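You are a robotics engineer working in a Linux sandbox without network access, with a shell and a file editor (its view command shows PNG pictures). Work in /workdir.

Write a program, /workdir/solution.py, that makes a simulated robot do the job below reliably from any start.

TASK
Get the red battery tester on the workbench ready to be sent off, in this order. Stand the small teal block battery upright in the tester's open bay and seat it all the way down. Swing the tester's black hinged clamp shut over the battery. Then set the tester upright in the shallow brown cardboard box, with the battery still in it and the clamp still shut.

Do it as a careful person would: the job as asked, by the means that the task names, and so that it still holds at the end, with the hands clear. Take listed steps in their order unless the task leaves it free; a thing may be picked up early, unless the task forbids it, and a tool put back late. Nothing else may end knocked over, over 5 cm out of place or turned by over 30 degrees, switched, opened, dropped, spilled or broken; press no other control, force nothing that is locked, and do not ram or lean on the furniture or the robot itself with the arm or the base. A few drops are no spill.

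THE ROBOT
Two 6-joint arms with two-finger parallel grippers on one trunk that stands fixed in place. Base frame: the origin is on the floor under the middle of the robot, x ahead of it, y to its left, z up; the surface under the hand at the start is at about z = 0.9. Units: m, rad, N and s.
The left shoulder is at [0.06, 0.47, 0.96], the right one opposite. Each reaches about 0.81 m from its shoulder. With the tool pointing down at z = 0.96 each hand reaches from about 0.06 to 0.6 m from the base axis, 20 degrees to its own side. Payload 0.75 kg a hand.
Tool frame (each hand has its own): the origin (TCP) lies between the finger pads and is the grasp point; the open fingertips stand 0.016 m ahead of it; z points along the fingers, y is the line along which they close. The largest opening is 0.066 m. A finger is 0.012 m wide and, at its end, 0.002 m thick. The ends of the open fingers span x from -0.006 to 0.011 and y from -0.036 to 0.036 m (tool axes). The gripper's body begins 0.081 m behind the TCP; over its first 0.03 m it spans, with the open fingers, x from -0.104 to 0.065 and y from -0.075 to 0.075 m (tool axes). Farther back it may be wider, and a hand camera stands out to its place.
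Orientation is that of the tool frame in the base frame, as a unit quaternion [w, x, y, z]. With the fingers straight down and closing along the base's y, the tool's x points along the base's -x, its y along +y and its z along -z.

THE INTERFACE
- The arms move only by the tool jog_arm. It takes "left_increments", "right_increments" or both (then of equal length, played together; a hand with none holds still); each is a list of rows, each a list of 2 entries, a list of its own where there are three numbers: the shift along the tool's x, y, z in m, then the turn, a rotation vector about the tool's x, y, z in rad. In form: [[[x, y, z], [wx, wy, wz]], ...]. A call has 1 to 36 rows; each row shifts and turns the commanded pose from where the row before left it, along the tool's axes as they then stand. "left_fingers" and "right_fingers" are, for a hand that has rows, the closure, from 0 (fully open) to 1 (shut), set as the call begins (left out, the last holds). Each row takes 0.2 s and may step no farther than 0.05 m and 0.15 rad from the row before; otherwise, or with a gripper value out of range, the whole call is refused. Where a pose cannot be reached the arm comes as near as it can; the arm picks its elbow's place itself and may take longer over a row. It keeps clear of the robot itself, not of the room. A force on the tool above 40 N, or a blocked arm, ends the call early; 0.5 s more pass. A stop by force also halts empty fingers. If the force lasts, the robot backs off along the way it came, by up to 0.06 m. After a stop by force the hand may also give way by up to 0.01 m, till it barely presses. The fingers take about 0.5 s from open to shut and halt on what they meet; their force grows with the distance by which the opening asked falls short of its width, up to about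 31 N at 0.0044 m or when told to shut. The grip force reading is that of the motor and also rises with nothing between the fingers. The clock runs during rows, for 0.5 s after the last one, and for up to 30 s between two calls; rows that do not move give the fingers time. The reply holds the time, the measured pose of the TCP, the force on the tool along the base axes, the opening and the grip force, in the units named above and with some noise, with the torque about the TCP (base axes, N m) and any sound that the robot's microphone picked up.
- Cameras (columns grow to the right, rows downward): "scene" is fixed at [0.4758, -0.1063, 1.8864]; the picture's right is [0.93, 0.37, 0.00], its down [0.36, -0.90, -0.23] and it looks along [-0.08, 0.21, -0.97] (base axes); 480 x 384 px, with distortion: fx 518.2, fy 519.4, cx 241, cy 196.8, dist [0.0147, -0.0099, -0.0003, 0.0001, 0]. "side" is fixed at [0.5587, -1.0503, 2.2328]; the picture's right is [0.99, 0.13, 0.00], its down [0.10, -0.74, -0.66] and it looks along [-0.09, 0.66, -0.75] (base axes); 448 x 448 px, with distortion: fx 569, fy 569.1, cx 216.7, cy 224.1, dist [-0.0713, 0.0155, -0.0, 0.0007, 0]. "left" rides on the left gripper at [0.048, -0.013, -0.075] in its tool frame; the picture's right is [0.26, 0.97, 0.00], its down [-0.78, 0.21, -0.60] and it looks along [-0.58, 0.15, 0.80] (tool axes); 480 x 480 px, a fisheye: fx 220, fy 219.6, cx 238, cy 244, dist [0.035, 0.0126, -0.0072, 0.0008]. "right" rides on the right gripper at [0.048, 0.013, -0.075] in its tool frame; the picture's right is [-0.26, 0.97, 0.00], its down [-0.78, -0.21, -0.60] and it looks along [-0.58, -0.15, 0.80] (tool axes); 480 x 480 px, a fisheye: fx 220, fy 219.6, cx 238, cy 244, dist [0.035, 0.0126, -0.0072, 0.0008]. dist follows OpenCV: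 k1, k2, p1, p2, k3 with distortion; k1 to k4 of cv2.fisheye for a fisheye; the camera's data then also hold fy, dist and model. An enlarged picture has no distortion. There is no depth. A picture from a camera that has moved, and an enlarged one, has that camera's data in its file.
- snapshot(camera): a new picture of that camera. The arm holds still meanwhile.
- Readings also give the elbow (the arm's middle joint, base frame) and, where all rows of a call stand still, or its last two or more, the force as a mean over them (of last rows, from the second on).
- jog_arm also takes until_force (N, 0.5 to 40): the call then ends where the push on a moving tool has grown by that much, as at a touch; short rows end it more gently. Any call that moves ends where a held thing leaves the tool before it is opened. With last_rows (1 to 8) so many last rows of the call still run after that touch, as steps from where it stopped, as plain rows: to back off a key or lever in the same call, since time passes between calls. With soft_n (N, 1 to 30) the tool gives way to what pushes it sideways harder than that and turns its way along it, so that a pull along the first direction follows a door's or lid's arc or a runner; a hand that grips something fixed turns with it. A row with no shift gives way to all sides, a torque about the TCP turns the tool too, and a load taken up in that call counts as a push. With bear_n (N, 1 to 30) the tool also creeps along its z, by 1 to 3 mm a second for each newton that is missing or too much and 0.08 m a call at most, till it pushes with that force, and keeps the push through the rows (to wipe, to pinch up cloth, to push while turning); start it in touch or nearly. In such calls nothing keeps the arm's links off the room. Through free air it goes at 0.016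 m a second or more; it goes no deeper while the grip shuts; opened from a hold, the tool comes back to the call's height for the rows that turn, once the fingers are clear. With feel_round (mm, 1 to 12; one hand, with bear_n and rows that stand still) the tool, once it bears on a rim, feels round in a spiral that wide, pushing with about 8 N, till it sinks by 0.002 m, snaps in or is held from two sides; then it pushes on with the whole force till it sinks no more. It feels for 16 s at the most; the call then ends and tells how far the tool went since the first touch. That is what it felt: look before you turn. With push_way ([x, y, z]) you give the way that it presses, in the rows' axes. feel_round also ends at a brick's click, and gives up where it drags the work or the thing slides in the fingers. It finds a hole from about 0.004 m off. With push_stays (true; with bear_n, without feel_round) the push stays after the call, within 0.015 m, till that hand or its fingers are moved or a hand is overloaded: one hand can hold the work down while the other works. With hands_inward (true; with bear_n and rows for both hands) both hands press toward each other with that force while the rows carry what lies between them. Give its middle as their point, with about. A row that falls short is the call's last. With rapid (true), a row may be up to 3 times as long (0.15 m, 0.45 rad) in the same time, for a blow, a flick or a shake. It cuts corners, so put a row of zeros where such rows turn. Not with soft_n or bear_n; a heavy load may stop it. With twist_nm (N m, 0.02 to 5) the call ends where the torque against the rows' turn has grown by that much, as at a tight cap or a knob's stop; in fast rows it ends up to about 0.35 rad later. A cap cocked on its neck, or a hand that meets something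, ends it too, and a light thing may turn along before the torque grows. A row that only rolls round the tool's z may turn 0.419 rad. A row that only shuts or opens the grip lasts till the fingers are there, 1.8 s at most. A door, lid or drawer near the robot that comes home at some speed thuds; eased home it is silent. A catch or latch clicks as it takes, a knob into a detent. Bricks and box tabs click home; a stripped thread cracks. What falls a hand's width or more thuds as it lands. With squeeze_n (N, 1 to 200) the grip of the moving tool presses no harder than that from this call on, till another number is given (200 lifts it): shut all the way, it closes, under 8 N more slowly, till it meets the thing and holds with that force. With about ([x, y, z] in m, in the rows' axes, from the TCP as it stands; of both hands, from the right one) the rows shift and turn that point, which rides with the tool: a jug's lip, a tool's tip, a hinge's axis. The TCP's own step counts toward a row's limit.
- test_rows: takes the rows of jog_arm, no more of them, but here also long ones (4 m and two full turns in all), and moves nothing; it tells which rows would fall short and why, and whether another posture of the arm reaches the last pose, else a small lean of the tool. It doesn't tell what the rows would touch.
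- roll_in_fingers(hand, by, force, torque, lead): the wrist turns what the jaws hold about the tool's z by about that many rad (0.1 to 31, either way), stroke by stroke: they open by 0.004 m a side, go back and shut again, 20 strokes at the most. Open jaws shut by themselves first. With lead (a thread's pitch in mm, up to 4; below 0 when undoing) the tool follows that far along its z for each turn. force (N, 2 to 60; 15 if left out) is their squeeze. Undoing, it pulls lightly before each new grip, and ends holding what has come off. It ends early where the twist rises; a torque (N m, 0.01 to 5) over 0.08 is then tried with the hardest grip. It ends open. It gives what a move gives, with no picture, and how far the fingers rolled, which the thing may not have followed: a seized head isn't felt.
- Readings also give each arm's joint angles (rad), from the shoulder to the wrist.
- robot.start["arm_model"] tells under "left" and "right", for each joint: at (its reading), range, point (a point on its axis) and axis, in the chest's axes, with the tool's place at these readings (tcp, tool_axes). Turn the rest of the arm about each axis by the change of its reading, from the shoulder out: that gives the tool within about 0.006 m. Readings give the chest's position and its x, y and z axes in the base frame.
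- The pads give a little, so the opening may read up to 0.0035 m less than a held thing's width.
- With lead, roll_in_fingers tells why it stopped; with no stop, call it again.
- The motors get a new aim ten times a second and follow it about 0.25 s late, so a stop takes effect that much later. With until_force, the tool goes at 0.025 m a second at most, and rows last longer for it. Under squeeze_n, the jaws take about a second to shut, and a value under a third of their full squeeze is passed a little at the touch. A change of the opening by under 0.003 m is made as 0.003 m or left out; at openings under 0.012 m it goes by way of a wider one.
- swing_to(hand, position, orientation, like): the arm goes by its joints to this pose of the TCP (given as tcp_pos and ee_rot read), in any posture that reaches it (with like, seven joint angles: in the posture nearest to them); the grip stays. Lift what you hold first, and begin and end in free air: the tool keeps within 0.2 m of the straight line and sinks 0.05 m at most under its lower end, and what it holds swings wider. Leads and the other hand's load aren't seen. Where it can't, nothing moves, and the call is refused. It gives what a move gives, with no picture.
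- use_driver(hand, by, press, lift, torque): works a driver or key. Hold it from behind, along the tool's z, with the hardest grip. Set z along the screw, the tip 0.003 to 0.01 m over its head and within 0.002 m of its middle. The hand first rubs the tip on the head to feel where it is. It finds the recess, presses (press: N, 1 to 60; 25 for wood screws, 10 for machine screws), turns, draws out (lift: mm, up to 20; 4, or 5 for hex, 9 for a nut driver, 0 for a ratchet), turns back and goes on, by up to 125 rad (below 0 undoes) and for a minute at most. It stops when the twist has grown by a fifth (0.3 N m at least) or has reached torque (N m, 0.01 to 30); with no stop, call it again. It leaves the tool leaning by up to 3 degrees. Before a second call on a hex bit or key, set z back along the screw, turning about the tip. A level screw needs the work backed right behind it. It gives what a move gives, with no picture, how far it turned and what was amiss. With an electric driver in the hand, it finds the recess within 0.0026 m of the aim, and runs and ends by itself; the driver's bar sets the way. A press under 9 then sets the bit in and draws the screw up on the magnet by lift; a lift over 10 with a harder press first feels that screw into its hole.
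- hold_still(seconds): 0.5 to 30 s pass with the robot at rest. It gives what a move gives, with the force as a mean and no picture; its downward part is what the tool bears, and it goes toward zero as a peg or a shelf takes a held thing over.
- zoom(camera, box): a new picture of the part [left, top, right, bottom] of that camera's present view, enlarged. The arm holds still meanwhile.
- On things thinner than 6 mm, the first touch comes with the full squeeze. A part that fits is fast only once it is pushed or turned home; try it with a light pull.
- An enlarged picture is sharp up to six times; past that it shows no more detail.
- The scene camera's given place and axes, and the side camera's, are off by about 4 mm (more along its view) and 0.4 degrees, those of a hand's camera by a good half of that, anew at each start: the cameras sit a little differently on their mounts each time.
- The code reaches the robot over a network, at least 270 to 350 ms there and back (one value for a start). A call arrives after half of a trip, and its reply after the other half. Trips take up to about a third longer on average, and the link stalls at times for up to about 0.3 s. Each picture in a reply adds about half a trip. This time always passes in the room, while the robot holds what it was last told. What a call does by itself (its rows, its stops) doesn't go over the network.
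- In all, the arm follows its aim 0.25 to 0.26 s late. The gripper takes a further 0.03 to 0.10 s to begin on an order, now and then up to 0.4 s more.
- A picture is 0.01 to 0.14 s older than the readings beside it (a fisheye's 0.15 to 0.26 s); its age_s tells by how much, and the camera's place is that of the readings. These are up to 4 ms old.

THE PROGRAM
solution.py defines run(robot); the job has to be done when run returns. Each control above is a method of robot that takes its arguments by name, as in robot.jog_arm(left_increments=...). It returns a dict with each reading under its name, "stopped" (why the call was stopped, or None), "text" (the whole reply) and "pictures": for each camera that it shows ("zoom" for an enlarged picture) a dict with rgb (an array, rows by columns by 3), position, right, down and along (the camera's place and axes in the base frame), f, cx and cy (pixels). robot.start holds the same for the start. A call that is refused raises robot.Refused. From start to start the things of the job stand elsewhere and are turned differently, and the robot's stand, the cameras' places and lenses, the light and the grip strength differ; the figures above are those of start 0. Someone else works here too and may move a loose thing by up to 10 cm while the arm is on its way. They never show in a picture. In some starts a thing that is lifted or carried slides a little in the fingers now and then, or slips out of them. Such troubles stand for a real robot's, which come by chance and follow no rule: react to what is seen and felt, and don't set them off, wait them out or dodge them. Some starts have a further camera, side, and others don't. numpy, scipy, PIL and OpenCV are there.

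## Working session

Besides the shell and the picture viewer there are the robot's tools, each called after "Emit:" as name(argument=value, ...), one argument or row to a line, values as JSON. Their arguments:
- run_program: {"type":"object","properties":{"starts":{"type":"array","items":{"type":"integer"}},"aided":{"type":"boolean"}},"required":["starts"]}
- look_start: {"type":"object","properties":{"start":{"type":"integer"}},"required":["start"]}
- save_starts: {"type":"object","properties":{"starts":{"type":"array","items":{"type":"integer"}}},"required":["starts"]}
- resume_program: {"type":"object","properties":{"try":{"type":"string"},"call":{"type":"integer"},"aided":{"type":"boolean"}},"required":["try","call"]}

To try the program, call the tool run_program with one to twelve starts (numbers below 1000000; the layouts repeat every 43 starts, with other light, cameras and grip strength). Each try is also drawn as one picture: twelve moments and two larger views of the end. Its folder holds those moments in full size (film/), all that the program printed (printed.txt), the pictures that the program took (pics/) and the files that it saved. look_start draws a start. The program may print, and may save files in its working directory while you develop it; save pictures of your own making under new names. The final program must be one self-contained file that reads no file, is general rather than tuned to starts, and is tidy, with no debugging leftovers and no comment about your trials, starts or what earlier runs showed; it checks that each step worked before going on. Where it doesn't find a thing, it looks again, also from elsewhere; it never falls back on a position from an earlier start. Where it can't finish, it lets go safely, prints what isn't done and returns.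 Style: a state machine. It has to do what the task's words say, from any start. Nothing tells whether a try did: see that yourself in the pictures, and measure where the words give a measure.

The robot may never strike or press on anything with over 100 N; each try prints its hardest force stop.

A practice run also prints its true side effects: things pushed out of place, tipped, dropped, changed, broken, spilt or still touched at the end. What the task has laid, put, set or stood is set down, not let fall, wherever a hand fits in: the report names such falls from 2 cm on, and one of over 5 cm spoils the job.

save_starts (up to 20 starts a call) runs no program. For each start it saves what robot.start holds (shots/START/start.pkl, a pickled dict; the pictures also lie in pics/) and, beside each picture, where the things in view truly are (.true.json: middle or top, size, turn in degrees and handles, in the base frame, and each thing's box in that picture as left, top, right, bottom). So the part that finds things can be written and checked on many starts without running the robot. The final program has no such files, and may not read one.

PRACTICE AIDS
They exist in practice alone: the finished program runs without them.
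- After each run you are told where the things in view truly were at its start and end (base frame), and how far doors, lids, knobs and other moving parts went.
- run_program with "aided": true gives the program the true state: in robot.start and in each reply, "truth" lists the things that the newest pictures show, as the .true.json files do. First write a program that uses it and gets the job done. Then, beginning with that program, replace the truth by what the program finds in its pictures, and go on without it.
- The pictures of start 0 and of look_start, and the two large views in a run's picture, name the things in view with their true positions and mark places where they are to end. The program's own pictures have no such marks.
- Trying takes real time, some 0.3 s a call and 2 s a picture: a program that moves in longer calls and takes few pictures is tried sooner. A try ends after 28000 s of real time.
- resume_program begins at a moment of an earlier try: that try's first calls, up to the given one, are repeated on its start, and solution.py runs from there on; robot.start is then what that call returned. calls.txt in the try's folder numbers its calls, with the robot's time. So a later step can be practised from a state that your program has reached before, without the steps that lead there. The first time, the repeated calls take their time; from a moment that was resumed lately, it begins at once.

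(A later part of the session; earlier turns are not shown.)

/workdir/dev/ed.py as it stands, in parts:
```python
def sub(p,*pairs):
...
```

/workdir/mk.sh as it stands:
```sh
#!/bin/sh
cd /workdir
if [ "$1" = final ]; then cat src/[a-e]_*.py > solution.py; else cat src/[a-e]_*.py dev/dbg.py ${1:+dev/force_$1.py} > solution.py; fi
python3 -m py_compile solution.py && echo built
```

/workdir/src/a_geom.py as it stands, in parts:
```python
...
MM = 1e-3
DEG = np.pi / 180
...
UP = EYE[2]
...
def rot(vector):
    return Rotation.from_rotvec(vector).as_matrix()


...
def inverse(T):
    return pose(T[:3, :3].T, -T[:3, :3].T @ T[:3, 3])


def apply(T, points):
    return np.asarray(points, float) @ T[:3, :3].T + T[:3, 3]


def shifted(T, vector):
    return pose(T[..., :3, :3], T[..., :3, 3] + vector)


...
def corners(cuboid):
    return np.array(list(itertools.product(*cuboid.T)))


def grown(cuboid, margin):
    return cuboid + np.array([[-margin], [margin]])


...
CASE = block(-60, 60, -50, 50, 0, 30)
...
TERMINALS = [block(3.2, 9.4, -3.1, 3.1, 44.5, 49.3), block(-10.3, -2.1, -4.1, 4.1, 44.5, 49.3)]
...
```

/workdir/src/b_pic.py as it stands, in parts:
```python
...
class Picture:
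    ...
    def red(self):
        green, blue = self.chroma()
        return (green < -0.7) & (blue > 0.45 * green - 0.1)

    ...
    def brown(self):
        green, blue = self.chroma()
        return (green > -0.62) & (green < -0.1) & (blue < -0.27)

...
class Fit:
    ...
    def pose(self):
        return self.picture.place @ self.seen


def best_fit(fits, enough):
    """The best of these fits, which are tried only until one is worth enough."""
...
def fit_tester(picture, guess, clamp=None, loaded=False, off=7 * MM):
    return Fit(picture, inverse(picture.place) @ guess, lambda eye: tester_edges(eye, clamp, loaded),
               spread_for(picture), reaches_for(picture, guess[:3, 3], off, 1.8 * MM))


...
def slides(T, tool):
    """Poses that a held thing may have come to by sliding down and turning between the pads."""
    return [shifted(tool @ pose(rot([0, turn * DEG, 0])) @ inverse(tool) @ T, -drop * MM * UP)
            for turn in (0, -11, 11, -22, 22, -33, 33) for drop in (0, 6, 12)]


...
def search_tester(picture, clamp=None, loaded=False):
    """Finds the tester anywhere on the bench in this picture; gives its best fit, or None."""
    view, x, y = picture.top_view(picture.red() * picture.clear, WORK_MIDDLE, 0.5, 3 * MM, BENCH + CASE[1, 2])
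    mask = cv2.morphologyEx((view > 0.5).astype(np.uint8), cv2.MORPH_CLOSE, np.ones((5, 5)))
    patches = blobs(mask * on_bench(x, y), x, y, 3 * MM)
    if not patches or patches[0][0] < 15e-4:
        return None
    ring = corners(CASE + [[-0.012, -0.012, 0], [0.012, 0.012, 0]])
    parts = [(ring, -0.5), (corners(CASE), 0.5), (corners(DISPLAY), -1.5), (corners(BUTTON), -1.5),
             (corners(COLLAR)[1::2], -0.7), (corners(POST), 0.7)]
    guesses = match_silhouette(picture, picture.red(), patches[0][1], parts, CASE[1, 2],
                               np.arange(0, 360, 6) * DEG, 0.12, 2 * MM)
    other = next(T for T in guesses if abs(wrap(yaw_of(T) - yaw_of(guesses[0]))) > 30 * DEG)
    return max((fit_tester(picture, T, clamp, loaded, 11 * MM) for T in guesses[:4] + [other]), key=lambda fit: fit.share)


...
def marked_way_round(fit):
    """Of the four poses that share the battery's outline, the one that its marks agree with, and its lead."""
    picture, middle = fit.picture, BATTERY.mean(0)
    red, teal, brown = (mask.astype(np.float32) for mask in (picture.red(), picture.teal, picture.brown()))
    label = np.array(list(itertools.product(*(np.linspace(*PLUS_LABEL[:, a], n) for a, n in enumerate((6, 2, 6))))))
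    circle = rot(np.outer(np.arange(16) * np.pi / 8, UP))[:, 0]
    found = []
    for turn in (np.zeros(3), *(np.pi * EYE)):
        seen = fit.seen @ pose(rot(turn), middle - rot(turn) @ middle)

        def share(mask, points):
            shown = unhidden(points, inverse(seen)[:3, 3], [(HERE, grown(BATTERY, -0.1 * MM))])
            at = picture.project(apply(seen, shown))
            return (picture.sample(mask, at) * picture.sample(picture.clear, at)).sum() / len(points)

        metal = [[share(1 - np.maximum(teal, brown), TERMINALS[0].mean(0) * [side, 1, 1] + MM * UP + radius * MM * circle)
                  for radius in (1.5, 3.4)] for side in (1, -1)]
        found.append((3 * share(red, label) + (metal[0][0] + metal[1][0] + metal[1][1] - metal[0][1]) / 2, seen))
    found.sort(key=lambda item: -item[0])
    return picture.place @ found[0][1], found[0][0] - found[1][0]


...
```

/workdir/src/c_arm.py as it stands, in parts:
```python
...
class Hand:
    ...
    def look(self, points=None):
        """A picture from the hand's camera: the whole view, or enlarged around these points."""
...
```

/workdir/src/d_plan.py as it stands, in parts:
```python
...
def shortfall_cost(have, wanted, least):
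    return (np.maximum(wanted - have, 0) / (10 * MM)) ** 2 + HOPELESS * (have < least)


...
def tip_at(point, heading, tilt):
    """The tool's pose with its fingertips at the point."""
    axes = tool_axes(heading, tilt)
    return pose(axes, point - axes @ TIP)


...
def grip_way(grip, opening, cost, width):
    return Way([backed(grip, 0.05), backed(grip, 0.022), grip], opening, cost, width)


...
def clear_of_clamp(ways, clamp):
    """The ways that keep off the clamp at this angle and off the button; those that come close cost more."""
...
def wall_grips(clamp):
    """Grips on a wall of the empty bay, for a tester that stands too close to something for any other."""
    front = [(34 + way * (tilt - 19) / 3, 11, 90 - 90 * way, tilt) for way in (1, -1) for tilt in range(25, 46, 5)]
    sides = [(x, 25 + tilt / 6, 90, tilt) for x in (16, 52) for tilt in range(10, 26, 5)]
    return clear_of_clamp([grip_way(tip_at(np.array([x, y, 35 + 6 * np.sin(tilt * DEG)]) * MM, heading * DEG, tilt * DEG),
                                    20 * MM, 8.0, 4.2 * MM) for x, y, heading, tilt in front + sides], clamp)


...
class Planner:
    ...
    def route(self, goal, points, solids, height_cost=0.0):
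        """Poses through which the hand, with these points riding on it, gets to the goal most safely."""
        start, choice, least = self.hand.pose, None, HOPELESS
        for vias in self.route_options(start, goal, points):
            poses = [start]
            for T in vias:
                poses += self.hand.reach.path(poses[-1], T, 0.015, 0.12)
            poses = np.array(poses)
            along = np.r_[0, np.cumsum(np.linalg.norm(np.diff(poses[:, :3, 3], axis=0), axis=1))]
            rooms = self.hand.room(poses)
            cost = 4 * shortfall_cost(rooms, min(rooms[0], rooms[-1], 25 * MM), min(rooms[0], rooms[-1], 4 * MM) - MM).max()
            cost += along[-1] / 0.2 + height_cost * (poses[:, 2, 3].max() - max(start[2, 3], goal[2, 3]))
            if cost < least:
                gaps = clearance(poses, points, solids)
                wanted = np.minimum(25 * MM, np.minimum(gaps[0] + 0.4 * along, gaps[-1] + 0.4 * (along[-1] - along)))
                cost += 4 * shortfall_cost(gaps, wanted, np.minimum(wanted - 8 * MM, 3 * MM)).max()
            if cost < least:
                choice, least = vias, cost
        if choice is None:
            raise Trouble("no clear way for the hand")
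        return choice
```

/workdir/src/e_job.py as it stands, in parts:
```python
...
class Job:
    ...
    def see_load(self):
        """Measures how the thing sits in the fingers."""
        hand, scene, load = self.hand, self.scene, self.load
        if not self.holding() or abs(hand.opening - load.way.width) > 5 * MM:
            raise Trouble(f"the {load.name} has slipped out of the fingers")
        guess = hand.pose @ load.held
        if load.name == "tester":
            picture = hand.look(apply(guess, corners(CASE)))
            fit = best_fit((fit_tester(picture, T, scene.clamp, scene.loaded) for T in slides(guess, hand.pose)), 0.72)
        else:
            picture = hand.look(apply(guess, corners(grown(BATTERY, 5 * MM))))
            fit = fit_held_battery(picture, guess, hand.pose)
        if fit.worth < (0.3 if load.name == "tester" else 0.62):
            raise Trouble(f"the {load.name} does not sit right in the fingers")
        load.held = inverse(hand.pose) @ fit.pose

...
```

```bash
cd /workdir; cat dev/t18.py; cat dev/ed.py; cat dev/sum.py; awk 'length>120{print FILENAME": "FNR": "length}' src/*.py; python3 -m pyflakes --version 2>&1 | head -1
```

```text
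from common import *
d=[d for k,d in log('027_start39') if k=='best_fit' and d['p']['n'] in(119,121)]
p0,p=unsnap(d[0]['p']),unsnap(d[1]['p']);tool=p.place@inverse(d[1]['mount']);guess=p.place@d[0]['seen']
t0=time.time();F=[fit_tester(p,T,0.,False) for T in slides(guess,tool)];print(time.time()-t0,[round(f.worth,2) for f in F]);f=max(F,key=lambda f:f.worth);print(f.pose[:3,3],lean_of(f.pose)/DEG,apply(inverse(inverse(tool)@f.pose),TIP))
im=overlay(p);wire(im,p,f.seen,CASE);wire(im,p,f.seen,POST);grid([overlay(p0),im],2,size=400)
def sub(p,*pairs):
    p='/workdir/src/'+p;s=open(p).read()
    for a,b in pairs:
        if isinstance(a,tuple):
            i=s.index(a[0]);j=s.index(a[1],i+1);s=s[:i]+b+s[j:]
        else:
            assert s.count(a)==1,(p,a,s.count(a));s=s.replace(a,b)
    open(p,'w').write(s)
import sys,glob,re
for d in sorted(glob.glob(f'/workdir/runs/{sys.argv[1]}_start*')):
    o=[];t=open(d+'/dbg.txt').read()
    for l in t.split('\n'):
        if l.startswith('=='):o.append(l.split()[1].lower().replace('_battery','B').replace('_tester','T'))
        elif l.startswith('!!!'):o.append('<<'+l[4:]+'>>')
        elif l.startswith((' choose',' take')):o.append(l.split()[-1])
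        elif l.startswith(('Traceback',)):o.append('CRASH '+t.strip().split('\n')[-1])
    o=[x for x in o if x not in('decide','clear_right_arm','let_go')]
    print(d.split('/')[-1],' '.join(x for i,x in enumerate(o) if not i or x!=o[i-1])[:int(sys.argv[2]) if sys.argv[2:] else 500])
src/b_pic.py: 437: 122
src/b_pic.py: 518: 122
src/d_plan.py: 126: 122
src/d_plan.py: 424: 124
python3.13: No module named pyflakes
```

```bash
cd /workdir/dev; cat > /tmp/e.py <<'EOF'
from ed import sub
sub('b_pic.py',
("""    return [shifted(tool @ pose(rot([0, turn * DEG, 0])) @ inverse(tool) @ T, -drop * MM * UP)
            for turn in (0, -11, 11, -22, 22, -33, 33) for drop in (0, 6, 12)]
""","""    moves = sorted(itertools.product((0, -11, 11, -22, 22, -33, 33), (0, 7, 14, 21)), key=np.linalg.norm)
    return [shifted(tool @ pose(rot([0, turn * DEG, 0])) @ inverse(tool) @ T, -drop * MM * UP) for turn, drop in moves]
"""),
("""    return max((fit_tester(picture, T, clamp, loaded, 11 * MM) for T in guesses[:4] + [other]), key=lambda fit: fit.share)
""","""    fits = [fit_tester(picture, T, clamp, loaded, 11 * MM) for T in guesses[:4] + [other]]
    return max(fits, key=lambda fit: fit.share)
"""),
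("""        metal = [[share(1 - np.maximum(teal, brown), TERMINALS[0].mean(0) * [side, 1, 1] + MM * UP + radius * MM * circle)
                  for radius in (1.5, 3.4)] for side in (1, -1)]
""","""        metal = [[share(bright, TERMINALS[0].mean(0) * [side, 1, 1] + MM * UP + radius * MM * circle)
                  for radius in (1.5, 3.4)] for side in (1, -1)]
"""),
("""    red, teal, brown = (mask.astype(np.float32) for mask in (picture.red(), picture.teal, picture.brown()))
""","""    red, bright = (mask.astype(np.float32) for mask in (picture.red(), ~(picture.teal | picture.brown())))
"""))
sub('d_plan.py',
("""    return clear_of_clamp([grip_way(tip_at(np.array([x, y, 35 + 6 * np.sin(tilt * DEG)]) * MM, heading * DEG, tilt * DEG),
                                    20 * MM, 8.0, 4.2 * MM) for x, y, heading, tilt in front + sides], clamp)
""","""    grips = [tip_at(np.array([x, y, 35 + 6 * np.sin(tilt * DEG)]) * MM, heading * DEG, tilt * DEG)
             for x, y, heading, tilt in front + sides]
    return clear_of_clamp([grip_way(grip, 20 * MM, 8.0, 4.2 * MM) for grip in grips], clamp)
"""),
("""            cost = 4 * shortfall_cost(rooms, min(rooms[0], rooms[-1], 25 * MM), min(rooms[0], rooms[-1], 4 * MM) - MM).max()
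""","""            at_ends = min(rooms[0], rooms[-1])
            cost = 4 * shortfall_cost(rooms, min(at_ends, 25 * MM), min(at_ends, 4 * MM) - MM).max()
"""))
sub('e_job.py',
("""            picture = hand.look(apply(guess, corners(CASE)))
            fit = best_fit((fit_tester(picture, T, scene.clamp, scene.loaded) for T in slides(guess, hand.pose)), 0.72)
""","""            pictures = (hand.look(apply(guess, corners(grown(CASE, margin)))) for margin in (0.0, 0.025))
            fit = best_fit((fit_tester(picture, T, scene.clamp, scene.loaded)
                            for picture in pictures for T in slides(guess, hand.pose)), 0.72)
"""))
EOF
python3 - < /tmp/e.py; cd ..; ./mk.sh; cd dev; python3 t18.py; cd ..; grep -h best_fit runs/02[5-7]_*/dbg.txt | awk '{print $3}' | sort -n | uniq -c | head -60 | tr '\n' ' '
```

```text
built
2.200127601623535 [np.float64(0.1), np.float64(0.05), np.float64(0.12), np.float64(0.04), np.float64(0.13), np.float64(0.05), np.float64(0.05), np.float64(0.04), np.float64(0.06), np.float64(0.05), np.float64(0.04), np.float64(0.03), np.float64(0.14), np.float64(0.21), np.float64(0.1), np.float64(0.3), np.float64(0.12), np.float64(0.75), np.float64(0.15), np.float64(0.75), np.float64(0.09), np.float64(0.2), np.float64(0.08), np.float64(0.28), np.float64(0.13), np.float64(0.67), np.float64(0.13), np.float64(0.21)]
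[0.3933 0.1303 0.9255] 21.19062643692916 [0.0337 0.0482 0.071 ]
      1 0.00       1 0.20       1 0.48       2 0.54       2 0.56       1 0.59       1 0.62       1 0.64       1 0.66       1 0.68       1 0.69       1 0.70       1 0.71       3 0.72       1 0.73       5 0.74       3 0.75       4 0.76       8 0.77       3 0.78       3 0.79       6 0.80      17 0.81      12 0.82      10 0.83       8 0.84      10 0.85      10 0.86      14 0.87       6 0.88       2 0.89       6 0.90       2 0.91       1 0.94       3 0.95       7 0.96       3 0.97      14 0.98      24 0.99      12 1.00 
```

Emit:
run_program(
  starts=[35,42,74,82,50,55],
  aided=true,
)

```text
start 35: the program ran to its end; ended at 468 s after 243 calls; force stops 0; side effects: none; picture: runs/028_start35/film.png
truly, at the start (base frame, m): block battery middle [0.595, 0.084, 0.924], turned -138.0 degrees; battery tester bay top [0.464, 0.117, 0.93], turned -114.0 degrees; battery tester contact clamp middle [0.48, 0.154, 1.016], turned to 115.0 degrees (shut 0.0, open 115.0); battery tester middle [0.423, 0.108, 0.939], turned -24.0 degrees; ornament box top [0.55, -0.15, 0.904], turned -180.0 degrees; battery tester test button middle [0.445, 0.074, 0.938], slid to -0.0 (shut 0.0, open 0.004); ornament box middle [0.55, -0.15, 0.93], turned -180.0 degrees; pool water tester read button middle [0.587, 0.35, 0.943], slid to -0.0 (shut 0.0, open 0.004)
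truly, at the end (base frame, m): block battery middle [0.443, -0.08, 0.958], turned 70.0 degrees; battery tester bay top [0.439, -0.082, 0.934], turned -20.0 degrees; battery tester contact clamp middle [0.444, -0.084, 0.988], turned to 1.0 degrees (shut 0.0, open 115.0); battery tester middle [0.451, -0.123, 0.943], turned 70.0 degrees; ornament box top [0.55, -0.15, 0.904], turned 180.0 degrees; empty can middle [0.45, -0.55, 0.961], turned -90.0 degrees; pool water tester read button middle [0.587, 0.35, 0.943], slid to -0.0 (shut 0.0, open 0.004); battery tester test button middle [0.484, -0.098, 0.942], slid to -0.0 (shut 0.0, open 0.004)
truly, parts that move: battery tester contact clamp turns from 0 (shut) to 115 (open) degrees: 115 at the start, 1 to 115 on the way, 1 at the end; battery tester test button slides from 0 (shut) to 4 (open) mm: -0 at the start, -0 to -0 on the way, -0 at the end; pool water tester read button slides from 0 (shut) to 4 (open) mm: -0 at the start, -0 to -0 on the way, -0 at the end; battery drawer slides from 0 (shut) to 400 (open) mm: 0 at the start, 0 to 0 on the way, 0 at the end; pool water tester light cap turns from 0 (shut) to 110 (open) degrees: -0 at the start, -0 to -0 on the way, -0 at the end; pool test drawer slides from 0 (shut) to 400 (open) mm: 0 at the start, 0 to 0 on the way, 0 at the end; date label printer power switch turns from 0 (shut) to 36 (open) degrees: -0 at the start, -0 to -0 on the way, -0 at the end
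Done.

start 42: the program ran to its end; ended at 221 s after 129 calls; force stops 0; side effects: none; picture: runs/028_start42/film.png
truly, at the start (base frame, m): block battery middle [0.398, 0.193, 0.924], turned -159.0 degrees; battery tester bay top [0.499, 0.158, 0.93], turned -7.0 degrees; battery tester contact clamp middle [0.46, 0.163, 1.016], turned to 115.0 degrees (shut 0.0, open 115.0); battery tester middle [0.52, 0.121, 0.939], turned 83.0 degrees; ornament box top [0.55, -0.15, 0.904], turned -180.0 degrees; empty can middle [0.45, -0.55, 0.961], turned -90.0 degrees; battery tester test button middle [0.546, 0.152, 0.938], slid to -0.0 (shut 0.0, open 0.004); pool water tester read button middle [0.587, 0.35, 0.943], slid to -0.0 (shut 0.0, open 0.004); pool water tester middle [0.65, 0.35, 0.922], turned -90.0 degrees; pool water tester light cap middle [0.687, 0.35, 0.973], turned to -0.0 degrees (shut 0.0, open 110.0)
truly, at the end (base frame, m): block battery middle [0.467, -0.13, 0.958], turned 39.0 degrees; battery tester bay top [0.467, -0.129, 0.934], turned -51.0 degrees; battery tester contact clamp middle [0.47, -0.133, 0.988], turned to 1.1 degrees (shut 0.0, open 115.0); battery tester middle [0.457, -0.17, 0.943], turned 39.0 degrees; ornament box top [0.55, -0.15, 0.904], turned -180.0 degrees; empty can middle [0.45, -0.55, 0.961], turned -90.0 degrees; pool water tester read button middle [0.587, 0.35, 0.943], slid to -0.0 (shut 0.0, open 0.004); battery tester test button middle [0.497, -0.165, 0.942], slid to -0.0 (shut 0.0, open 0.004)
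truly, parts that move: battery tester contact clamp turns from 0 (shut) to 115 (open) degrees: 115 at the start, 1.1 to 115 on the way, 1.1 at the end; battery tester test button slides from 0 (shut) to 4 (open) mm: -0 at the start, -0 to -0 on the way, -0 at the end; pool water tester read button slides from 0 (shut) to 4 (open) mm: -0 at the start, -0 to -0 on the way, -0 at the end; pool water tester light cap turns from 0 (shut) to 110 (open) degrees: -0 at the start, -0 to -0 on the way, -0 at the end; battery drawer slides from 0 (shut) to 400 (open) mm: 0 at the start, 0 to 0 on the way, 0 at the end; pool test drawer slides from 0 (shut) to 400 (open) mm: 0 at the start, 0 to 0 on the way, 0 at the end; date label printer power switch turns from 0 (shut) to 36 (open) degrees: -0 at the start, -0 to -0 on the way, -0 at the end; date label printer print button slides from 0 (shut) to 4 (open) mm: -0 at the start, -0 to -0 on the way, -0 at the end
Done.

start 74: the program ran to its end; ended at 186 s after 112 calls; force stops 0; side effects: none; picture: runs/028_start74/film.png
truly, at the start (base frame, m): block battery middle [0.48, 0.195, 0.924], turned 101.0 degrees; battery tester bay top [0.635, 0.159, 0.93], turned 119.0 degrees; battery tester contact clamp middle [0.654, 0.124, 1.016], turned to 115.0 degrees (shut 0.0, open 115.0); battery tester middle [0.652, 0.197, 0.939], turned -151.0 degrees; ornament box top [0.55, -0.05, 0.904], turned -180.0 degrees; empty can middle [0.45, -0.45, 0.961], turned -90.0 degrees; battery tester test button middle [0.612, 0.199, 0.938], slid to -0.0 (shut 0.0, open 0.004); ornament box middle [0.55, -0.05, 0.93], turned -180.0 degrees; pool water tester read button middle [0.587, 0.45, 0.943],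 slid to -0.0 (shut 0.0, open 0.004)
truly, at the end (base frame, m): block battery middle [0.485, -0.027, 0.958], turned 50.0 degrees; battery tester bay top [0.485, -0.027, 0.934], turned -40.0 degrees; battery tester contact clamp middle [0.488, -0.03, 0.988], turned to 1.1 degrees (shut 0.0, open 115.0); battery tester middle [0.482, -0.069, 0.943], turned 50.0 degrees; ornament box top [0.55, -0.05, 0.904], turned -180.0 degrees; empty can middle [0.45, -0.45, 0.961], turned -90.0 degrees; battery tester test button middle [0.521, -0.057, 0.942], slid to -0.0 (shut 0.0, open 0.004); ornament box middle [0.55, -0.05, 0.93], turned -180.0 degrees; pool water tester read button middle [0.587, 0.45, 0.943], slid to -0.0 (shut 0.0, open 0.004)
truly, parts that move: battery tester contact clamp turns from 0 (shut) to 115 (open) degrees: 115 at the start, 0.7 to 115 on the way, 1.1 at the end; battery tester test button slides from 0 (shut) to 4 (open) mm: -0 at the start, -0 to -0 on the way, -0 at the end; pool water tester read button slides from 0 (shut) to 4 (open) mm: -0 at the start, -0 to -0 on the way, -0 at the end; pool water tester light cap turns from 0 (shut) to 110 (open) degrees: -0 at the start, -0 to -0 on the way, -0 at the end; battery drawer slides from 0 (shut) to 400 (open) mm: 0 at the start, 0 to 0 on the way, 0 at the end; pool test drawer slides from 0 (shut) to 400 (open) mm: 0 at the start, 0 to 0 on the way, 0 at the end; date label printer power switch turns from 0 (shut) to 36 (open) degrees: -0 at the start, -0 to -0 on the way, -0 at the end; date label printer print button slides from 0 (shut) to 4 (open) mm: -0 at the start, -0 to -0 on the way, -0 at the end
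Done.

start 82: the program ran to its end; ended at 252 s after 143 calls; force stops 0; side effects: none; picture: runs/028_start82/film.png
truly, at the start (base frame, m): block battery middle [0.548, 0.267, 0.924], turned 45.0 degrees; battery tester bay top [0.59, 0.104, 0.93], turned -140.0 degrees; battery tester contact clamp middle [0.621, 0.13, 1.016], turned to 115.0 degrees (shut 0.0, open 115.0); battery tester middle [0.549, 0.114, 0.939], turned -50.0 degrees; ornament box top [0.529, -0.136, 0.904], turned -3.0 degrees; ornament box middle [0.529, -0.136, 0.93], turned -3.0 degrees; battery tester test button middle [0.554, 0.074, 0.938], slid to -0.0 (shut 0.0, open 0.004); pool water tester read button middle [0.587, 0.35, 0.943], slid to -0.0 (shut 0.0, open 0.004)
truly, at the end (base frame, m): block battery middle [0.464, -0.107, 0.958], turned 48.0 degrees; battery tester bay top [0.465, -0.108, 0.934], turned -43.0 degrees; battery tester contact clamp middle [0.468, -0.111, 0.988], turned to 1.2 degrees (shut 0.0, open 115.0); battery tester middle [0.46, -0.15, 0.943], turned 47.0 degrees; ornament box top [0.529, -0.136, 0.904], turned -3.0 degrees; empty can middle [0.45, -0.55, 0.961], turned -90.0 degrees; pool water tester read button middle [0.587, 0.35, 0.943], slid to -0.0 (shut 0.0, open 0.004)
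truly, parts that move: battery tester contact clamp turns from 0 (shut) to 115 (open) degrees: 115 at the start, 1.2 to 115 on the way, 1.2 at the end; battery tester test button slides from 0 (shut) to 4 (open) mm: -0 at the start, -0 to -0 on the way, -0 at the end; pool water tester read button slides from 0 (shut) to 4 (open) mm: -0 at the start, -0 to -0 on the way, -0 at the end; pool water tester light cap turns from 0 (shut) to 110 (open) degrees: -0 at the start, -0 to -0 on the way, -0 at the end; battery drawer slides from 0 (shut) to 400 (open) mm: 0 at the start, 0 to 0 on the way, 0 at the end; pool test drawer slides from 0 (shut) to 400 (open) mm: 0 at the start, 0 to 0 on the way, 0 at the end; bulb drawer slides from 0 (shut) to 400 (open) mm: 0 at the start, 0 to 0 on the way, 0 at the end; date label printer power switch turns from 0 (shut) to 36 (open) degrees: -0 at the start, -0 to -0 on the way, -0 at the end
Done.

start 50: the program ran to its end; ended at 271 s after 150 calls; force stops 0; side effects: none; picture: runs/028_start50/film.png
truly, at the start (base frame, m): block battery middle [0.344, 0.276, 0.924], turned -42.0 degrees; battery tester bay top [0.608, 0.254, 0.93], turned -88.0 degrees; battery tester contact clamp middle [0.606, 0.294, 1.016], turned to 115.0 degrees (shut 0.0, open 115.0); battery tester middle [0.575, 0.228, 0.939], turned 2.0 degrees; ornament box top [0.5, -0.1, 0.904], turned -180.0 degrees; empty can middle [0.4, -0.5, 0.961], turned -90.0 degrees; pool water tester read button middle [0.537, 0.4, 0.943], slid to -0.0 (shut 0.0, open 0.004); pool water tester light cap middle [0.637, 0.4, 0.973], turned to -0.0 degrees (shut 0.0, open 110.0); pool water tester middle [0.6, 0.4, 0.922], turned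 -90.0 degrees; battery tester test button middle [0.61, 0.207, 0.938], slid to -0.0 (shut 0.0, open 0.004); test vial middle [0.68, 0.28, 0.931], turned -180.0 degrees; battery drawer middle [0.497, 0.3, 0.742], slid to 0.0 (shut 0.0, open 0.4)
truly, at the end (base frame, m): block battery middle [0.425, -0.078, 0.958], turned 40.0 degrees; battery tester bay top [0.424, -0.077, 0.934], turned -50.0 degrees; battery tester contact clamp middle [0.428, -0.081, 0.988], turned to 1.1 degrees (shut 0.0, open 115.0); battery tester middle [0.414, -0.118, 0.943], turned 40.0 degrees; ornament box top [0.5, -0.1, 0.904], turned -180.0 degrees; empty can middle [0.4, -0.5, 0.961], turned -90.0 degrees; pool water tester read button middle [0.537, 0.4, 0.943], slid to -0.0 (shut 0.0, open 0.004); battery tester test button middle [0.455, -0.114, 0.942], slid to -0.0 (shut 0.0, open 0.004); ornament box middle [0.5, -0.1, 0.93], turned -180.0 degrees
truly, parts that move: battery tester contact clamp turns from 0 (shut) to 115 (open) degrees: 115 at the start, 1.1 to 115 on the way, 1.1 at the end; pool water tester read button slides from 0 (shut) to 4 (open) mm: -0 at the start, -0 to -0 on the way, -0 at the end; pool water tester light cap turns from 0 (shut) to 110 (open) degrees: -0 at the start, -0 to -0 on the way, -0 at the end; battery tester test button slides from 0 (shut) to 4 (open) mm: -0 at the start, -0 to -0 on the way, -0 at the end; battery drawer slides from 0 (shut) to 400 (open) mm: 0 at the start, 0 to 0 on the way, 0 at the end; pool test drawer slides from 0 (shut) to 400 (open) mm: 0 at the start, 0 to 0 on the way, 0 at the end; date label printer power switch turns from 0 (shut) to 36 (open) degrees: -0 at the start, -0 to -0 on the way, -0 at the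 end; date label printer print button slides from 0 (shut) to 4 (open) mm: -0 at the start, -0 to -0 on the way, -0 at the end
Done.

start 55: the program ran to its end; ended at 293 s after 154 calls; force stops 0; side effects: none; picture: runs/028_start55/film.png
truly, at the start (base frame, m): block battery middle [0.447, 0.242, 0.924], turned 120.0 degrees; battery tester bay top [0.598, 0.19, 0.93], turned 53.0 degrees; battery tester contact clamp middle [0.574, 0.158, 1.016], turned to 115.0 degrees (shut 0.0, open 115.0); battery tester middle [0.64, 0.19, 0.939], turned 143.0 degrees; ornament box top [0.55, -0.05, 0.904], turned -180.0 degrees; empty can middle [0.45, -0.45, 0.961], turned -90.0 degrees; battery tester test button middle [0.626, 0.228, 0.938], slid to -0.0 (shut 0.0, open 0.004); pool water tester read button middle [0.587, 0.45, 0.943], slid to -0.0 (shut 0.0, open 0.004)
truly, at the end (base frame, m): block battery middle [0.484, -0.022, 0.958], turned 48.0 degrees; battery tester bay top [0.484, -0.024, 0.934], turned -40.0 degrees; battery tester contact clamp middle [0.487, -0.027, 0.988], turned to 1.1 degrees (shut 0.0, open 115.0); battery tester middle [0.481, -0.066, 0.943], turned 50.0 degrees; ornament box top [0.55, -0.05, 0.904], turned -180.0 degrees; empty can middle [0.45, -0.45, 0.961], turned -90.0 degrees; battery tester test button middle [0.52, -0.054, 0.942], slid to -0.0 (shut 0.0, open 0.004); ornament box middle [0.55, -0.05, 0.93], turned -180.0 degrees
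truly, parts that move: battery tester contact clamp turns from 0 (shut) to 115 (open) degrees: 115 at the start, 1.1 to 115 on the way, 1.1 at the end; battery tester test button slides from 0 (shut) to 4 (open) mm: -0 at the start, -0 to -0 on the way, -0 at the end; pool water tester read button slides from 0 (shut) to 4 (open) mm: -0 at the start, -0 to -0 on the way, -0 at the end; pool water tester light cap turns from 0 (shut) to 110 (open) degrees: -0 at the start, -0 to -0 on the way, -0 at the end; battery drawer slides from 0 (shut) to 400 (open) mm: 0 at the start, 0 to 0 on the way, 0 at the end; pool test drawer slides from 0 (shut) to 400 (open) mm: 0 at the start, 0 to 0 on the way, 0 at the end; date label printer power switch turns from 0 (shut) to 36 (open) degrees: -0 at the start, -0 to -0 on the way, -0 at the end; date label printer print button slides from 0 (shut) to 4 (open) mm: -0 at the start, -0 to -0 on the way, -0 at the end
Done.
```

```bash
cd /workdir; python3 dev/sum.py 028 900
```

```text
028_start35 survey shift h-90t48P inspect shift h-90t48P inspect takeB h90t30 <<the fingers did not get round the battery>> survey shift h-90t48P inspect takeB h90t25 seatB inspect shut_clamp h-0t30 inspect takeT h-90t52P boxT <<the arm stopped short (stopped in row 6 (left hand): the held thing left the tool; the commanded pose is now the measured one)>> survey shift h90t-0 inspect takeT h-90t48P boxT inspect withdraw
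028_start42 survey shift h-90t48P <<the tester has moved>> survey shift h-90t48P inspect takeB h90t25 seatB inspect shut_clamp h180t45 inspect takeT h-90t52P boxT inspect withdraw
028_start50 survey shift h-0t50 <<the arm stopped short (stopped in row 5 (left hand): the held thing left the tool; the commanded pose is now the measured one)>> survey shift h-0t50 inspect takeB h90t15 seatB inspect shut_clamp h-0t30 inspect takeT h-90t44P boxT inspect withdraw
028_start55 survey shift h180t45 inspect takeB h90t15 <<the battery is not seen where it was>> survey shift h90t-30 takeB h90t15 seatB inspect shut_clamp h180t45 inspect takeT h-90t44P boxT inspect withdraw
028_start74 survey shift h90t35 inspect takeB h90t15 seatB inspect shut_clamp h180t45 inspect takeT h-90t44P boxT inspect withdraw
028_start82 survey shift h-0t50 inspect shift h-0t20 takeB h90t15 seatB inspect shut_clamp h-0t45 inspect takeT h-90t48P boxT inspect withdraw
```

View /workdir/runs/028_start35/film.png

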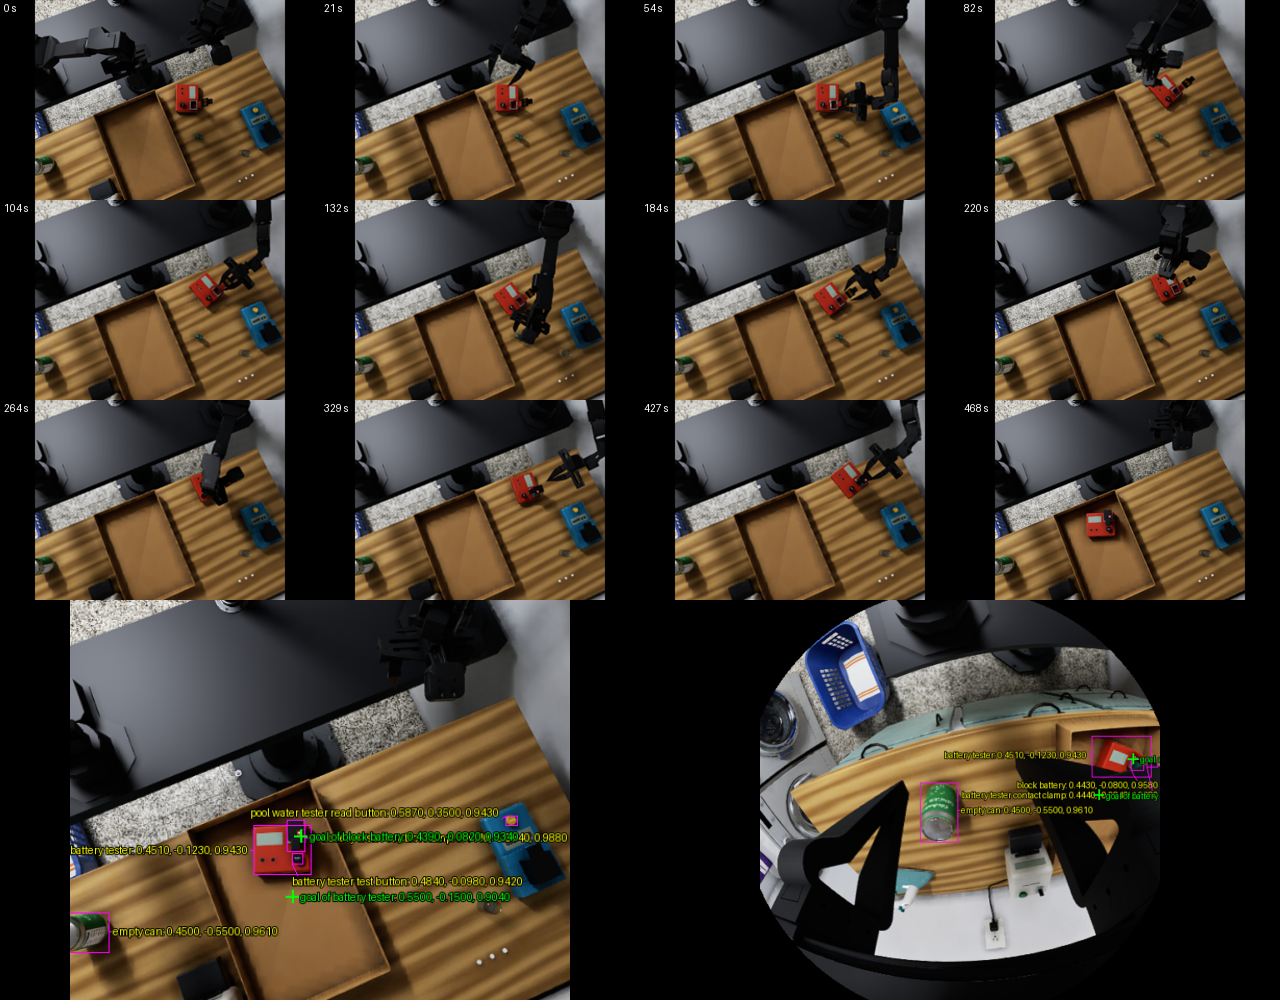

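```bash
cd /workdir; grep -n -B22 -A8 'did not get round' runs/028_start35/dbg.txt | cut -c1-220; echo; grep -n -B16 -A12 '^!!! the arm stopped' runs/028_start35/dbg.txt | cut -c1-260
```

```text
87-   .59 t122 n28 p[367 144 196] e[-1 -1 7] q[8 -3]7 s39 F17 op66/0 t[397 195 39]3/0 a[595 84 24]-138/0 cl115  
88-   refit_tester #60 0.94 0.94 397 (393,187,0.8 y3 l0.1)
89-   clamp_angle 115 0.94
90-   fit_tester #60 0.94 0.94 450 (393,187,0.9 y3 l0.1)
91-   clamp_angle 115 0.93
92-   fit_tester #60 0.94 0.94 450 (393,187,0.9 y3 l0.1)
93-== DECIDE T(393,187,0.0 y3 l0.0) B(585,76,0.0 y-138 l0.0) cl115 loadedFalse dq[1 0 -0 -2 0 0] off[-3 -8 -0]
94-== TAKE_BATTERY T(393,187,0.0 y3 l0.0) B(585,76,0.0 y-138 l0.0) cl115 loadedFalse dq[1 0 -0 -2 0 0] off[-3 -8 -0]
95- choose h90t30
96- take battery h90t30
97-   search_tester #61 0.83 0.83 395 (392,185,0.3 y3 l0.1)
98-   .62 t130 n20 p[566 97 69] e[-0 -1 -10] q[-9 10]2 s44 F25 op50/0 t[431 119 39]12/0 a[595 84 24]-138/0 cl115  
99-   best_fit #63 1.00 1.00 87 (589,75,1.1 y-138 l1.9)
100-   .64 t132 n5 p[581 87 56] e[3 0 2] q[-3 -6]9 s35 F8 op50/0 t[431 119 39]12/0 a[595 84 24]-138/0 cl115  
101-   .65 t134 n1 p[576 89 44] e[-2 2 -10] q[39 -6]8 s38 F31 op50/0 t[431 119 39]12/0 a[595 84 24]-138/0 cl115  
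102-   .66 t135 n2 p[578 87 56] e[-0 0 1] q[34 16]7 s37 F8 op50/0 t[431 119 39]12/0 a[595 84 24]-138/0 cl115  
103-   best_fit #67 1.00 1.00 85 (589,75,-0.1 y-138 l1.8)
104-   .68 t137 n5 p[586 79 44] e[0 -0 9] q[-15 18]2 s31 F26 op50/0 t[431 119 39]12/0 a[595 84 24]-138/0 cl115  
105-   .69 t139 n3 p[586 76 39] e[0 -2 4] q[-15 6]8 s30 F7 op50/0 t[431 119 39]12/0 a[595 84 24]-138/0 cl115  
106-   .70 t140 n1 p[584 79 29] e[-2 0 -6] q[-6 3]8 s32 F10 op50/0 t[431 119 39]12/0 a[595 84 24]-138/0 cl115  
107-   .71 t141 n3 p[587 80 39] e[1 1 3] q[27 1]8 s29 F10 op50/0 t[431 119 39]12/0 a[595 84 24]-138/0 cl115  
108-   .72 t142 n1 p[586 81 29] e[0 2 -6] q[32 -7]12 s32 F30 op50/0 t[431 119 39]12/0 a[595 84 24]-138/0 cl115  
109:!!! the fingers did not get round the battery
110-== LET_GO T(393,187,0.0 y3 l0.0) B(589,75,0.0 y-138 l0.0) cl115 loadedFalse dq[1 0 -0 -2 0 0] off[-3 -8 -1]
111-   .73 t145 n8 p[569 97 79] e[-1 -2 -4] q[34 1]6 s39 F20 op50/0 t[431 119 39]12/0 a[595 84 24]-138/0 cl115  
112-== SURVEY T(393,187,0.0 y3 l0.0) B(589,75,0.0 y-138 l0.0) cl115 loadedFalse dq[1 0 -0 -2 0 0] off[-3 -8 -1]
113-   .74 t150 n17 p[363 265 287] e[-2 4 7] q[13 18]10 s57 F7 op66/0 t[431 119 39]12/0 a[595 84 24]-138/0 cl115  
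114-   .76 t153 n8 p[365 262 280] e[-1 1 0] q[14 -1]7 s72 F21 op66/0 t[431 119 39]12/0 a[595 84 24]-138/0 cl115  
115-   search_tester #78 0.94 0.94 446 (426,110,0.8 y12 l0.0)
116-   search_tester #79 0.89 0.89 431 (432,120,0.7 y12 l0.1)
117-   search_tester #75 0.87 0.87 341 (427,109,-4.5 y11 l0.9)

245-   search_tester #156 0.84 0.84 299 (399,199,0.4 y1 l0.1)
246-   .157 t301 n17 p[436 295 89] e[2 1 -2] q[-10 6]12 s196 F14 op46/0 t[404 209 39]1/0 a[438 237 54]1/0 cl1  
247-   refit_tester #158 0.70 0.70 265 (398,197,-2.1 y-0 l0.5)
248-   .159 t304 n6 p[432 269 72] e[-0 1 -1] q[-11 -4]14 s205 F6 op46/0 t[404 209 39]1/0 a[438 237 54]1/0 cl1  
249-   refit_tester #160 0.69 0.69 248 (399,197,-0.1 y-0 l0.1)
250-   .161 t308 n5 p[431 251 61] e[-2 0 0] q[-14 -0]16 s206 F6 op46/0 t[404 209 39]1/0 a[438 237 54]1/0 cl1  
251-   .162 t309 n1 p[433 250 60] e[1 -0 -0] q[-13 6]15 s205 F13 op46/0 t[404 209 39]1/0 a[438 237 54]1/0 cl1  
252-   .163 t312 n8 p[435 250 60] e[2 -1 -0] q[-9 1]16 s204 F8 op23/33 t[406 209 39]0/0 a[440 234 54]-1/0 cl1  
253-   best_fit #165 0.68 0.68 157 (400,197,0.3 y-1 l0.2)
254-   tip in load [33.7 42.8 47.7] turn [-0 -0 -1]
255-   .166 t319 n4 p[434 250 74] e[-0 -0 -1] q[26 12]14 s200 F11 op23/33 t[405 204 40]-1/0 a[440 227 54]-3/0 cl1  
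256-   best_fit #168 0.71 0.71 224 (399,193,0.3 y-1 l0.3)
257-   tip in load [34.0 46.3 61.3] turn [0 0 -1]
258-== BOX_TESTER T(399,197,0.0 y-0 l0.0) BNone cl0 loadedTrue dq[1 0 0 -2 0 0] off[-5 -11 1]
259-   .169 t328 n7 p[435 251 161] e[0 1 -6] q[30 29]29 s164 F2 op0/26 t[412 201 39]-5/0 a[449 220 54]-6/1 cl1 stopped in row 6 (left hand): the held thing left the tool; the commanded pose is now the measured one ['heard: click', 'stopped in row 6 (left hand)
260-   .170 t329 n0 p[434 251 160] e[-1 2 -7] q[1 -3]14 s163 F14 op0/26 t[412 201 39]-5/0 a[449 220 54]-6/1 cl1  
261:!!! the arm stopped short (stopped in row 6 (left hand): the held thing left the tool; the commanded pose is now the measured one)
262-== LET_GO T(399,197,0.0 y-0 l0.0) BNone cl0 loadedTrue dq[1 0 0 -2 0 0] off[-5 -11 1]
263-   .171 t331 n4 p[434 251 160] e[-1 2 -7] q[5 11]6 s163 F2 op46/0 t[412 201 39]-5/0 a[449 220 54]-6/1 cl1  
264-== SURVEY T(399,197,0.0 y-0 l0.0) BNone cl0 loadedTrue dq[1 0 0 -2 0 0] off[-5 -11 1]
265-   .172 t336 n20 p[245 147 276] e[1 -2 -4] q[-3 19]6 s62 F21 op66/0 t[412 201 39]-5/0 a[449 220 54]-6/1 cl1  
266-   .174 t340 n8 p[243 148 281] e[-1 -1 1] q[34 -1]5 s77 F20 op66/0 t[412 201 39]-5/0 a[449 220 54]-6/1 cl1  
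267-   search_tester #176 0.88 0.88 316 (406,191,0.5 y-6 l0.2)
268-   search_tester #177 0.87 0.87 341 (411,203,0.1 y-6 l0.2)
269-   search_tester #173 0.79 0.79 316 (406,192,0.3 y-5 l0.8)
270-   search_tester #175 0.87 0.87 312 (403,191,3.3 y-6 l1.5)
271-   .178 t347 n11 p[349 181 188] e[-0 -0 -1] q[-0 2]6 s147 F6 op66/0 t[412 201 39]-5/0 a[449 220 54]-6/1 cl1  
272-   refit_tester #179 0.85 0.85 315 (407,193,0.8 y-6 l0.2)
273-   clamp_angle 3 0.87
```

```bash
cd /workdir; grep -n -B20 -A6 '^!!! the arm stopped' runs/028_start50/dbg.txt | cut -c1-230; echo; grep -n -B10 -A30 '^!!! the battery is not' runs/028_start55/dbg.txt | cut -c1-200
```

```text
29- take tester h-0t50
30-   search_tester #19 0.92 0.92 430 (582,228,0.3 y2 l0.0)
31-   .20 t42 n12 p[563 253 72] e[-2 -3 -11] q[-6 -4]10 s167 F5 op53/0 t[575 228 39]2/0 a[344 276 24]-42/0 cl115  
32-   refit_tester #21 0.83 0.83 350 (582,227,-0.6 y2 l0.4)
33-   .22 t44 n5 p[588 258 67] e[1 1 1] q[-5 5]14 s153 F16 op53/0 t[575 228 39]2/0 a[344 276 24]-42/0 cl115  
34-   .23 t45 n1 p[588 258 65] e[1 1 0] q[12 -14]18 s154 F11 op53/0 t[575 228 39]2/0 a[344 276 24]-42/0 cl115  
35-   .24 t46 n1 p[586 257 64] e[-1 -0 -2] q[31 -4]5 s157 F20 op53/0 t[575 228 39]2/0 a[344 276 24]-42/0 cl115  
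36-   refit_tester #25 0.80 0.80 304 (582,228,-0.9 y2 l0.3)
37-   .26 t50 n5 p[603 257 51] e[0 -1 -0] q[-3 9]6 s145 F17 op53/0 t[575 228 39]2/0 a[344 276 24]-42/0 cl115  
38-   .27 t51 n2 p[604 258 49] e[0 1 2] q[-5 -5]4 s146 F6 op53/0 t[575 228 39]2/0 a[344 276 24]-42/0 cl115  
39-   .28 t54 n8 p[604 257 48] e[1 1 2] q[-5 -7]4 s146 F5 op41/21 t[575 227 39]2/0 a[344 276 24]-42/0 cl115  
40-   best_fit #29 0.79 0.79 175 (582,228,0.5 y2 l0.4)
41-   tip in load [33.4 29.2 35.1] turn [1 -0 -0]
42-   .30 t56 n4 p[603 258 56] e[-1 1 -7] q[41 12]3 s143 F12 op41/21 t[574 228 47]2/1 a[344 276 24]-42/0 cl115  
43-   .31 t58 n3 p[604 257 63] e[0 -1 -0] q[43 7]8 s141 F11 op41/21 t[576 227 54]2/0 a[344 276 24]-42/0 cl115  
44-   best_fit #32 0.73 0.73 164 (582,227,15.3 y2 l0.5)
45-   tip in load [33.4 29.2 35.1] turn [1 -0 -0]
46- put (402,168,0.0 y0 l0.0)
47-   .33 t61 n12 p[516 228 70] e[91 31 7] q[150 -179]197 s199 F4 op7/21 t[502 181 39]3/0 a[344 276 24]-42/0 cl115 stopped in row 5 (left hand): the held thing left the tool; the commanded pose is now the measured one ['stopped in
48-   .34 t62 n0 p[516 228 70] e[91 31 7] q[0 -3]22 s198 F4 op7/20 t[502 181 39]3/0 a[344 276 24]-42/0 cl115  
49:!!! the arm stopped short (stopped in row 5 (left hand): the held thing left the tool; the commanded pose is now the measured one)
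50-== LET_GO T(582,228,0.0 y2 l0.0) B(350,276,0.0 y-42 l0.0) cl115 loadedFalse dq[-0 -0 0 0 -2 3] off[1 -0 1]
51- lower (517,228,47.7 y-180 l129.9)
52-   .35 t64 n2 p[518 228 70] e[1 -0 4] q[-10 7]16 s195 F16 op7/21 t[503 181 39]3/0 a[344 276 24]-42/0 cl115  
53-   .36 t65 n2 p[518 228 70] e[1 -0 4] q[-15 -15]10 s195 F16 op7/21 t[503 181 39]3/0 a[344 276 24]-42/0 cl115  
54-   .37 t67 n4 p[518 229 62] e[1 1 -4] q[-5 -8]3 s197 F12 op53/0 t[503 180 39]3/0 a[344 276 24]-42/0 cl115  
55-   .38 t70 n8 p[477 229 100] e[-2 0 -5] q[34 -3]4 s209 F16 op53/0 t[503 180 39]3/0 a[344 276 24]-42/0 cl115  

55-   fit_tester #39 0.80 0.80 375 (465,367,-1.3 y121 l0.5)
56-   clamp_angle 111 0.96
57-   fit_tester #39 0.80 0.80 375 (465,367,-1.3 y121 l0.5)
58-== DECIDE T(463,368,0.0 y121 l0.0) B(451,240,0.0 y117 l0.0) cl115 loadedFalse dq[-0 0 -0 1 1 0] off[8 1 0]
59-== TAKE_BATTERY T(463,368,0.0 y121 l0.0) B(451,240,0.0 y117 l0.0) cl115 loadedFalse dq[-0 0 -0 1 1 0] off[8 1 0]
60- choose h90t15
61- take battery h90t15
62-   search_tester #40 0.93 0.93 357 (466,367,0.2 y121 l0.0)
63-   .41 t81 n9 p[462 244 88] e[-1 -2 4] q[-7 6]8 s75 F17 op50/0 t[486 316 39]116/0 a[447 242 24]120/0 cl115  
64-   best_fit #42 0.57 0.35 31 (452,241,2.5 y120 l0.5)
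65:!!! the battery is not seen where it was
66-== LET_GO T(463,368,0.0 y121 l0.0) B(451,240,0.0 y117 l0.0) cl115 loadedFalse dq[-0 0 -0 1 1 0] off[8 1 0]
67-== SURVEY T(463,368,0.0 y121 l0.0) B(451,240,0.0 y117 l0.0) cl115 loadedFalse dq[-0 0 -0 1 1 0] off[8 1 0]
68-   .43 t89 n33 p[366 261 280] e[1 0 -0] q[-9 9]6 s61 F19 op66/0 t[486 316 39]116/0 a[447 242 24]120/0 cl115  
69-   .45 t92 n8 p[363 263 281] e[-2 2 2] q[20 -6]5 s77 F19 op66/0 t[486 316 39]116/0 a[447 242 24]120/0 cl115  
70-   search_tester #47 0.66 0.66 253 (494,315,0.1 y117 l0.1)
71-   search_tester #48 0.74 0.74 329 (482,329,0.3 y117 l0.2)
72-   search_tester #44 0.91 0.91 311 (488,313,1.3 y116 l1.0)
73-   search_tester #46 0.92 0.92 325 (489,315,1.8 y117 l0.3)
74-   .49 t102 n26 p[459 316 204] e[2 -2 -3] q[-2 2]11 s53 F19 op66/0 t[486 316 39]116/0 a[447 242 24]120/0 cl115  
75-   refit_tester #50 0.94 0.94 382 (491,315,0.4 y117 l0.4)
76-   clamp_angle 115 0.94
77-   fit_tester #50 0.93 0.93 430 (491,315,0.5 y117 l0.3)
78-   clamp_angle 115 0.94
79-   fit_tester #50 0.93 0.93 430 (491,315,0.5 y117 l0.3)
80-   search_box (558,-48,0.0 y0 l0.0) 0.36
81-   .52 t110 n22 p[420 96 321] e[1 1 0] q[-6 7]8 s26 F23 op66/0 t[486 316 39]116/0 a[447 242 24]120/0 cl115  
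82-   search_box (558,-48,0.0 y0 l0.0) 0.38
83-   .54 t115 n10 p[458 240 158] e[-2 -1 0] q[-5 -12]8 s78 F3 op66/0 t[486 316 39]116/0 a[447 242 24]120/0 cl115  
84-   search_battery #55 0.99 1.00 58 (453,241,2.9 y120 l0.1)
85-   marked_way_round (453,241,2.9 y120 l0.1) 1.07
86-   find_obstacles [742 331 29 17 60] [662 452 64 106 60] [728 326 14 12 84] [652 444 56 96 96] [636 430 80 42 132]
87-   .57 t121 n14 p[626 446 170] e[0 0 -0] q[29 -9]15 s87 F15 op66/0 t[486 316 39]116/0 a[447 242 24]120/0 cl115  
88-   find_obstacles [741 330 26 17 60] [662 452 106 64 60] [728 328 12 12 84] [652 448 97 50 96] [636 436 81 33 132]
89-== DECIDE T(491,316,0.0 y117 l0.0) B(453,241,0.0 y120 l0.0) cl115 loadedFalse dq[-0 0 -0 1 1 0] off[9 0 -0]
90-== SHIFT T(491,316,0.0 y117 l0.0) B(453,241,0.0 y120 l0.0) cl115 loadedFalse dq[-0 0 -0 1 1 0] off[9 0 -0]
91- take battery h90t-30
92-   search_tester #59 0.96 0.96 369 (494,315,0.3 y117 l0.1)
93-   .60 t133 n33 p[423 223 79] e[0 -2 2] q[-3 -14]11 s165 F6 op50/0 t[486 316 39]116/0 a[447 242 24]120/0 cl115  
94-   best_fit #61 1.00 1.00 31 (454,240,2.5 y120 l0.1)
95-   .62 t135 n5 p[437 229 52] e[1 -1 -1] q[-2 -10]3 s171 F6 op50/0 t[486 316 39]116/0 a[447 242 24]120/0 cl115  
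```

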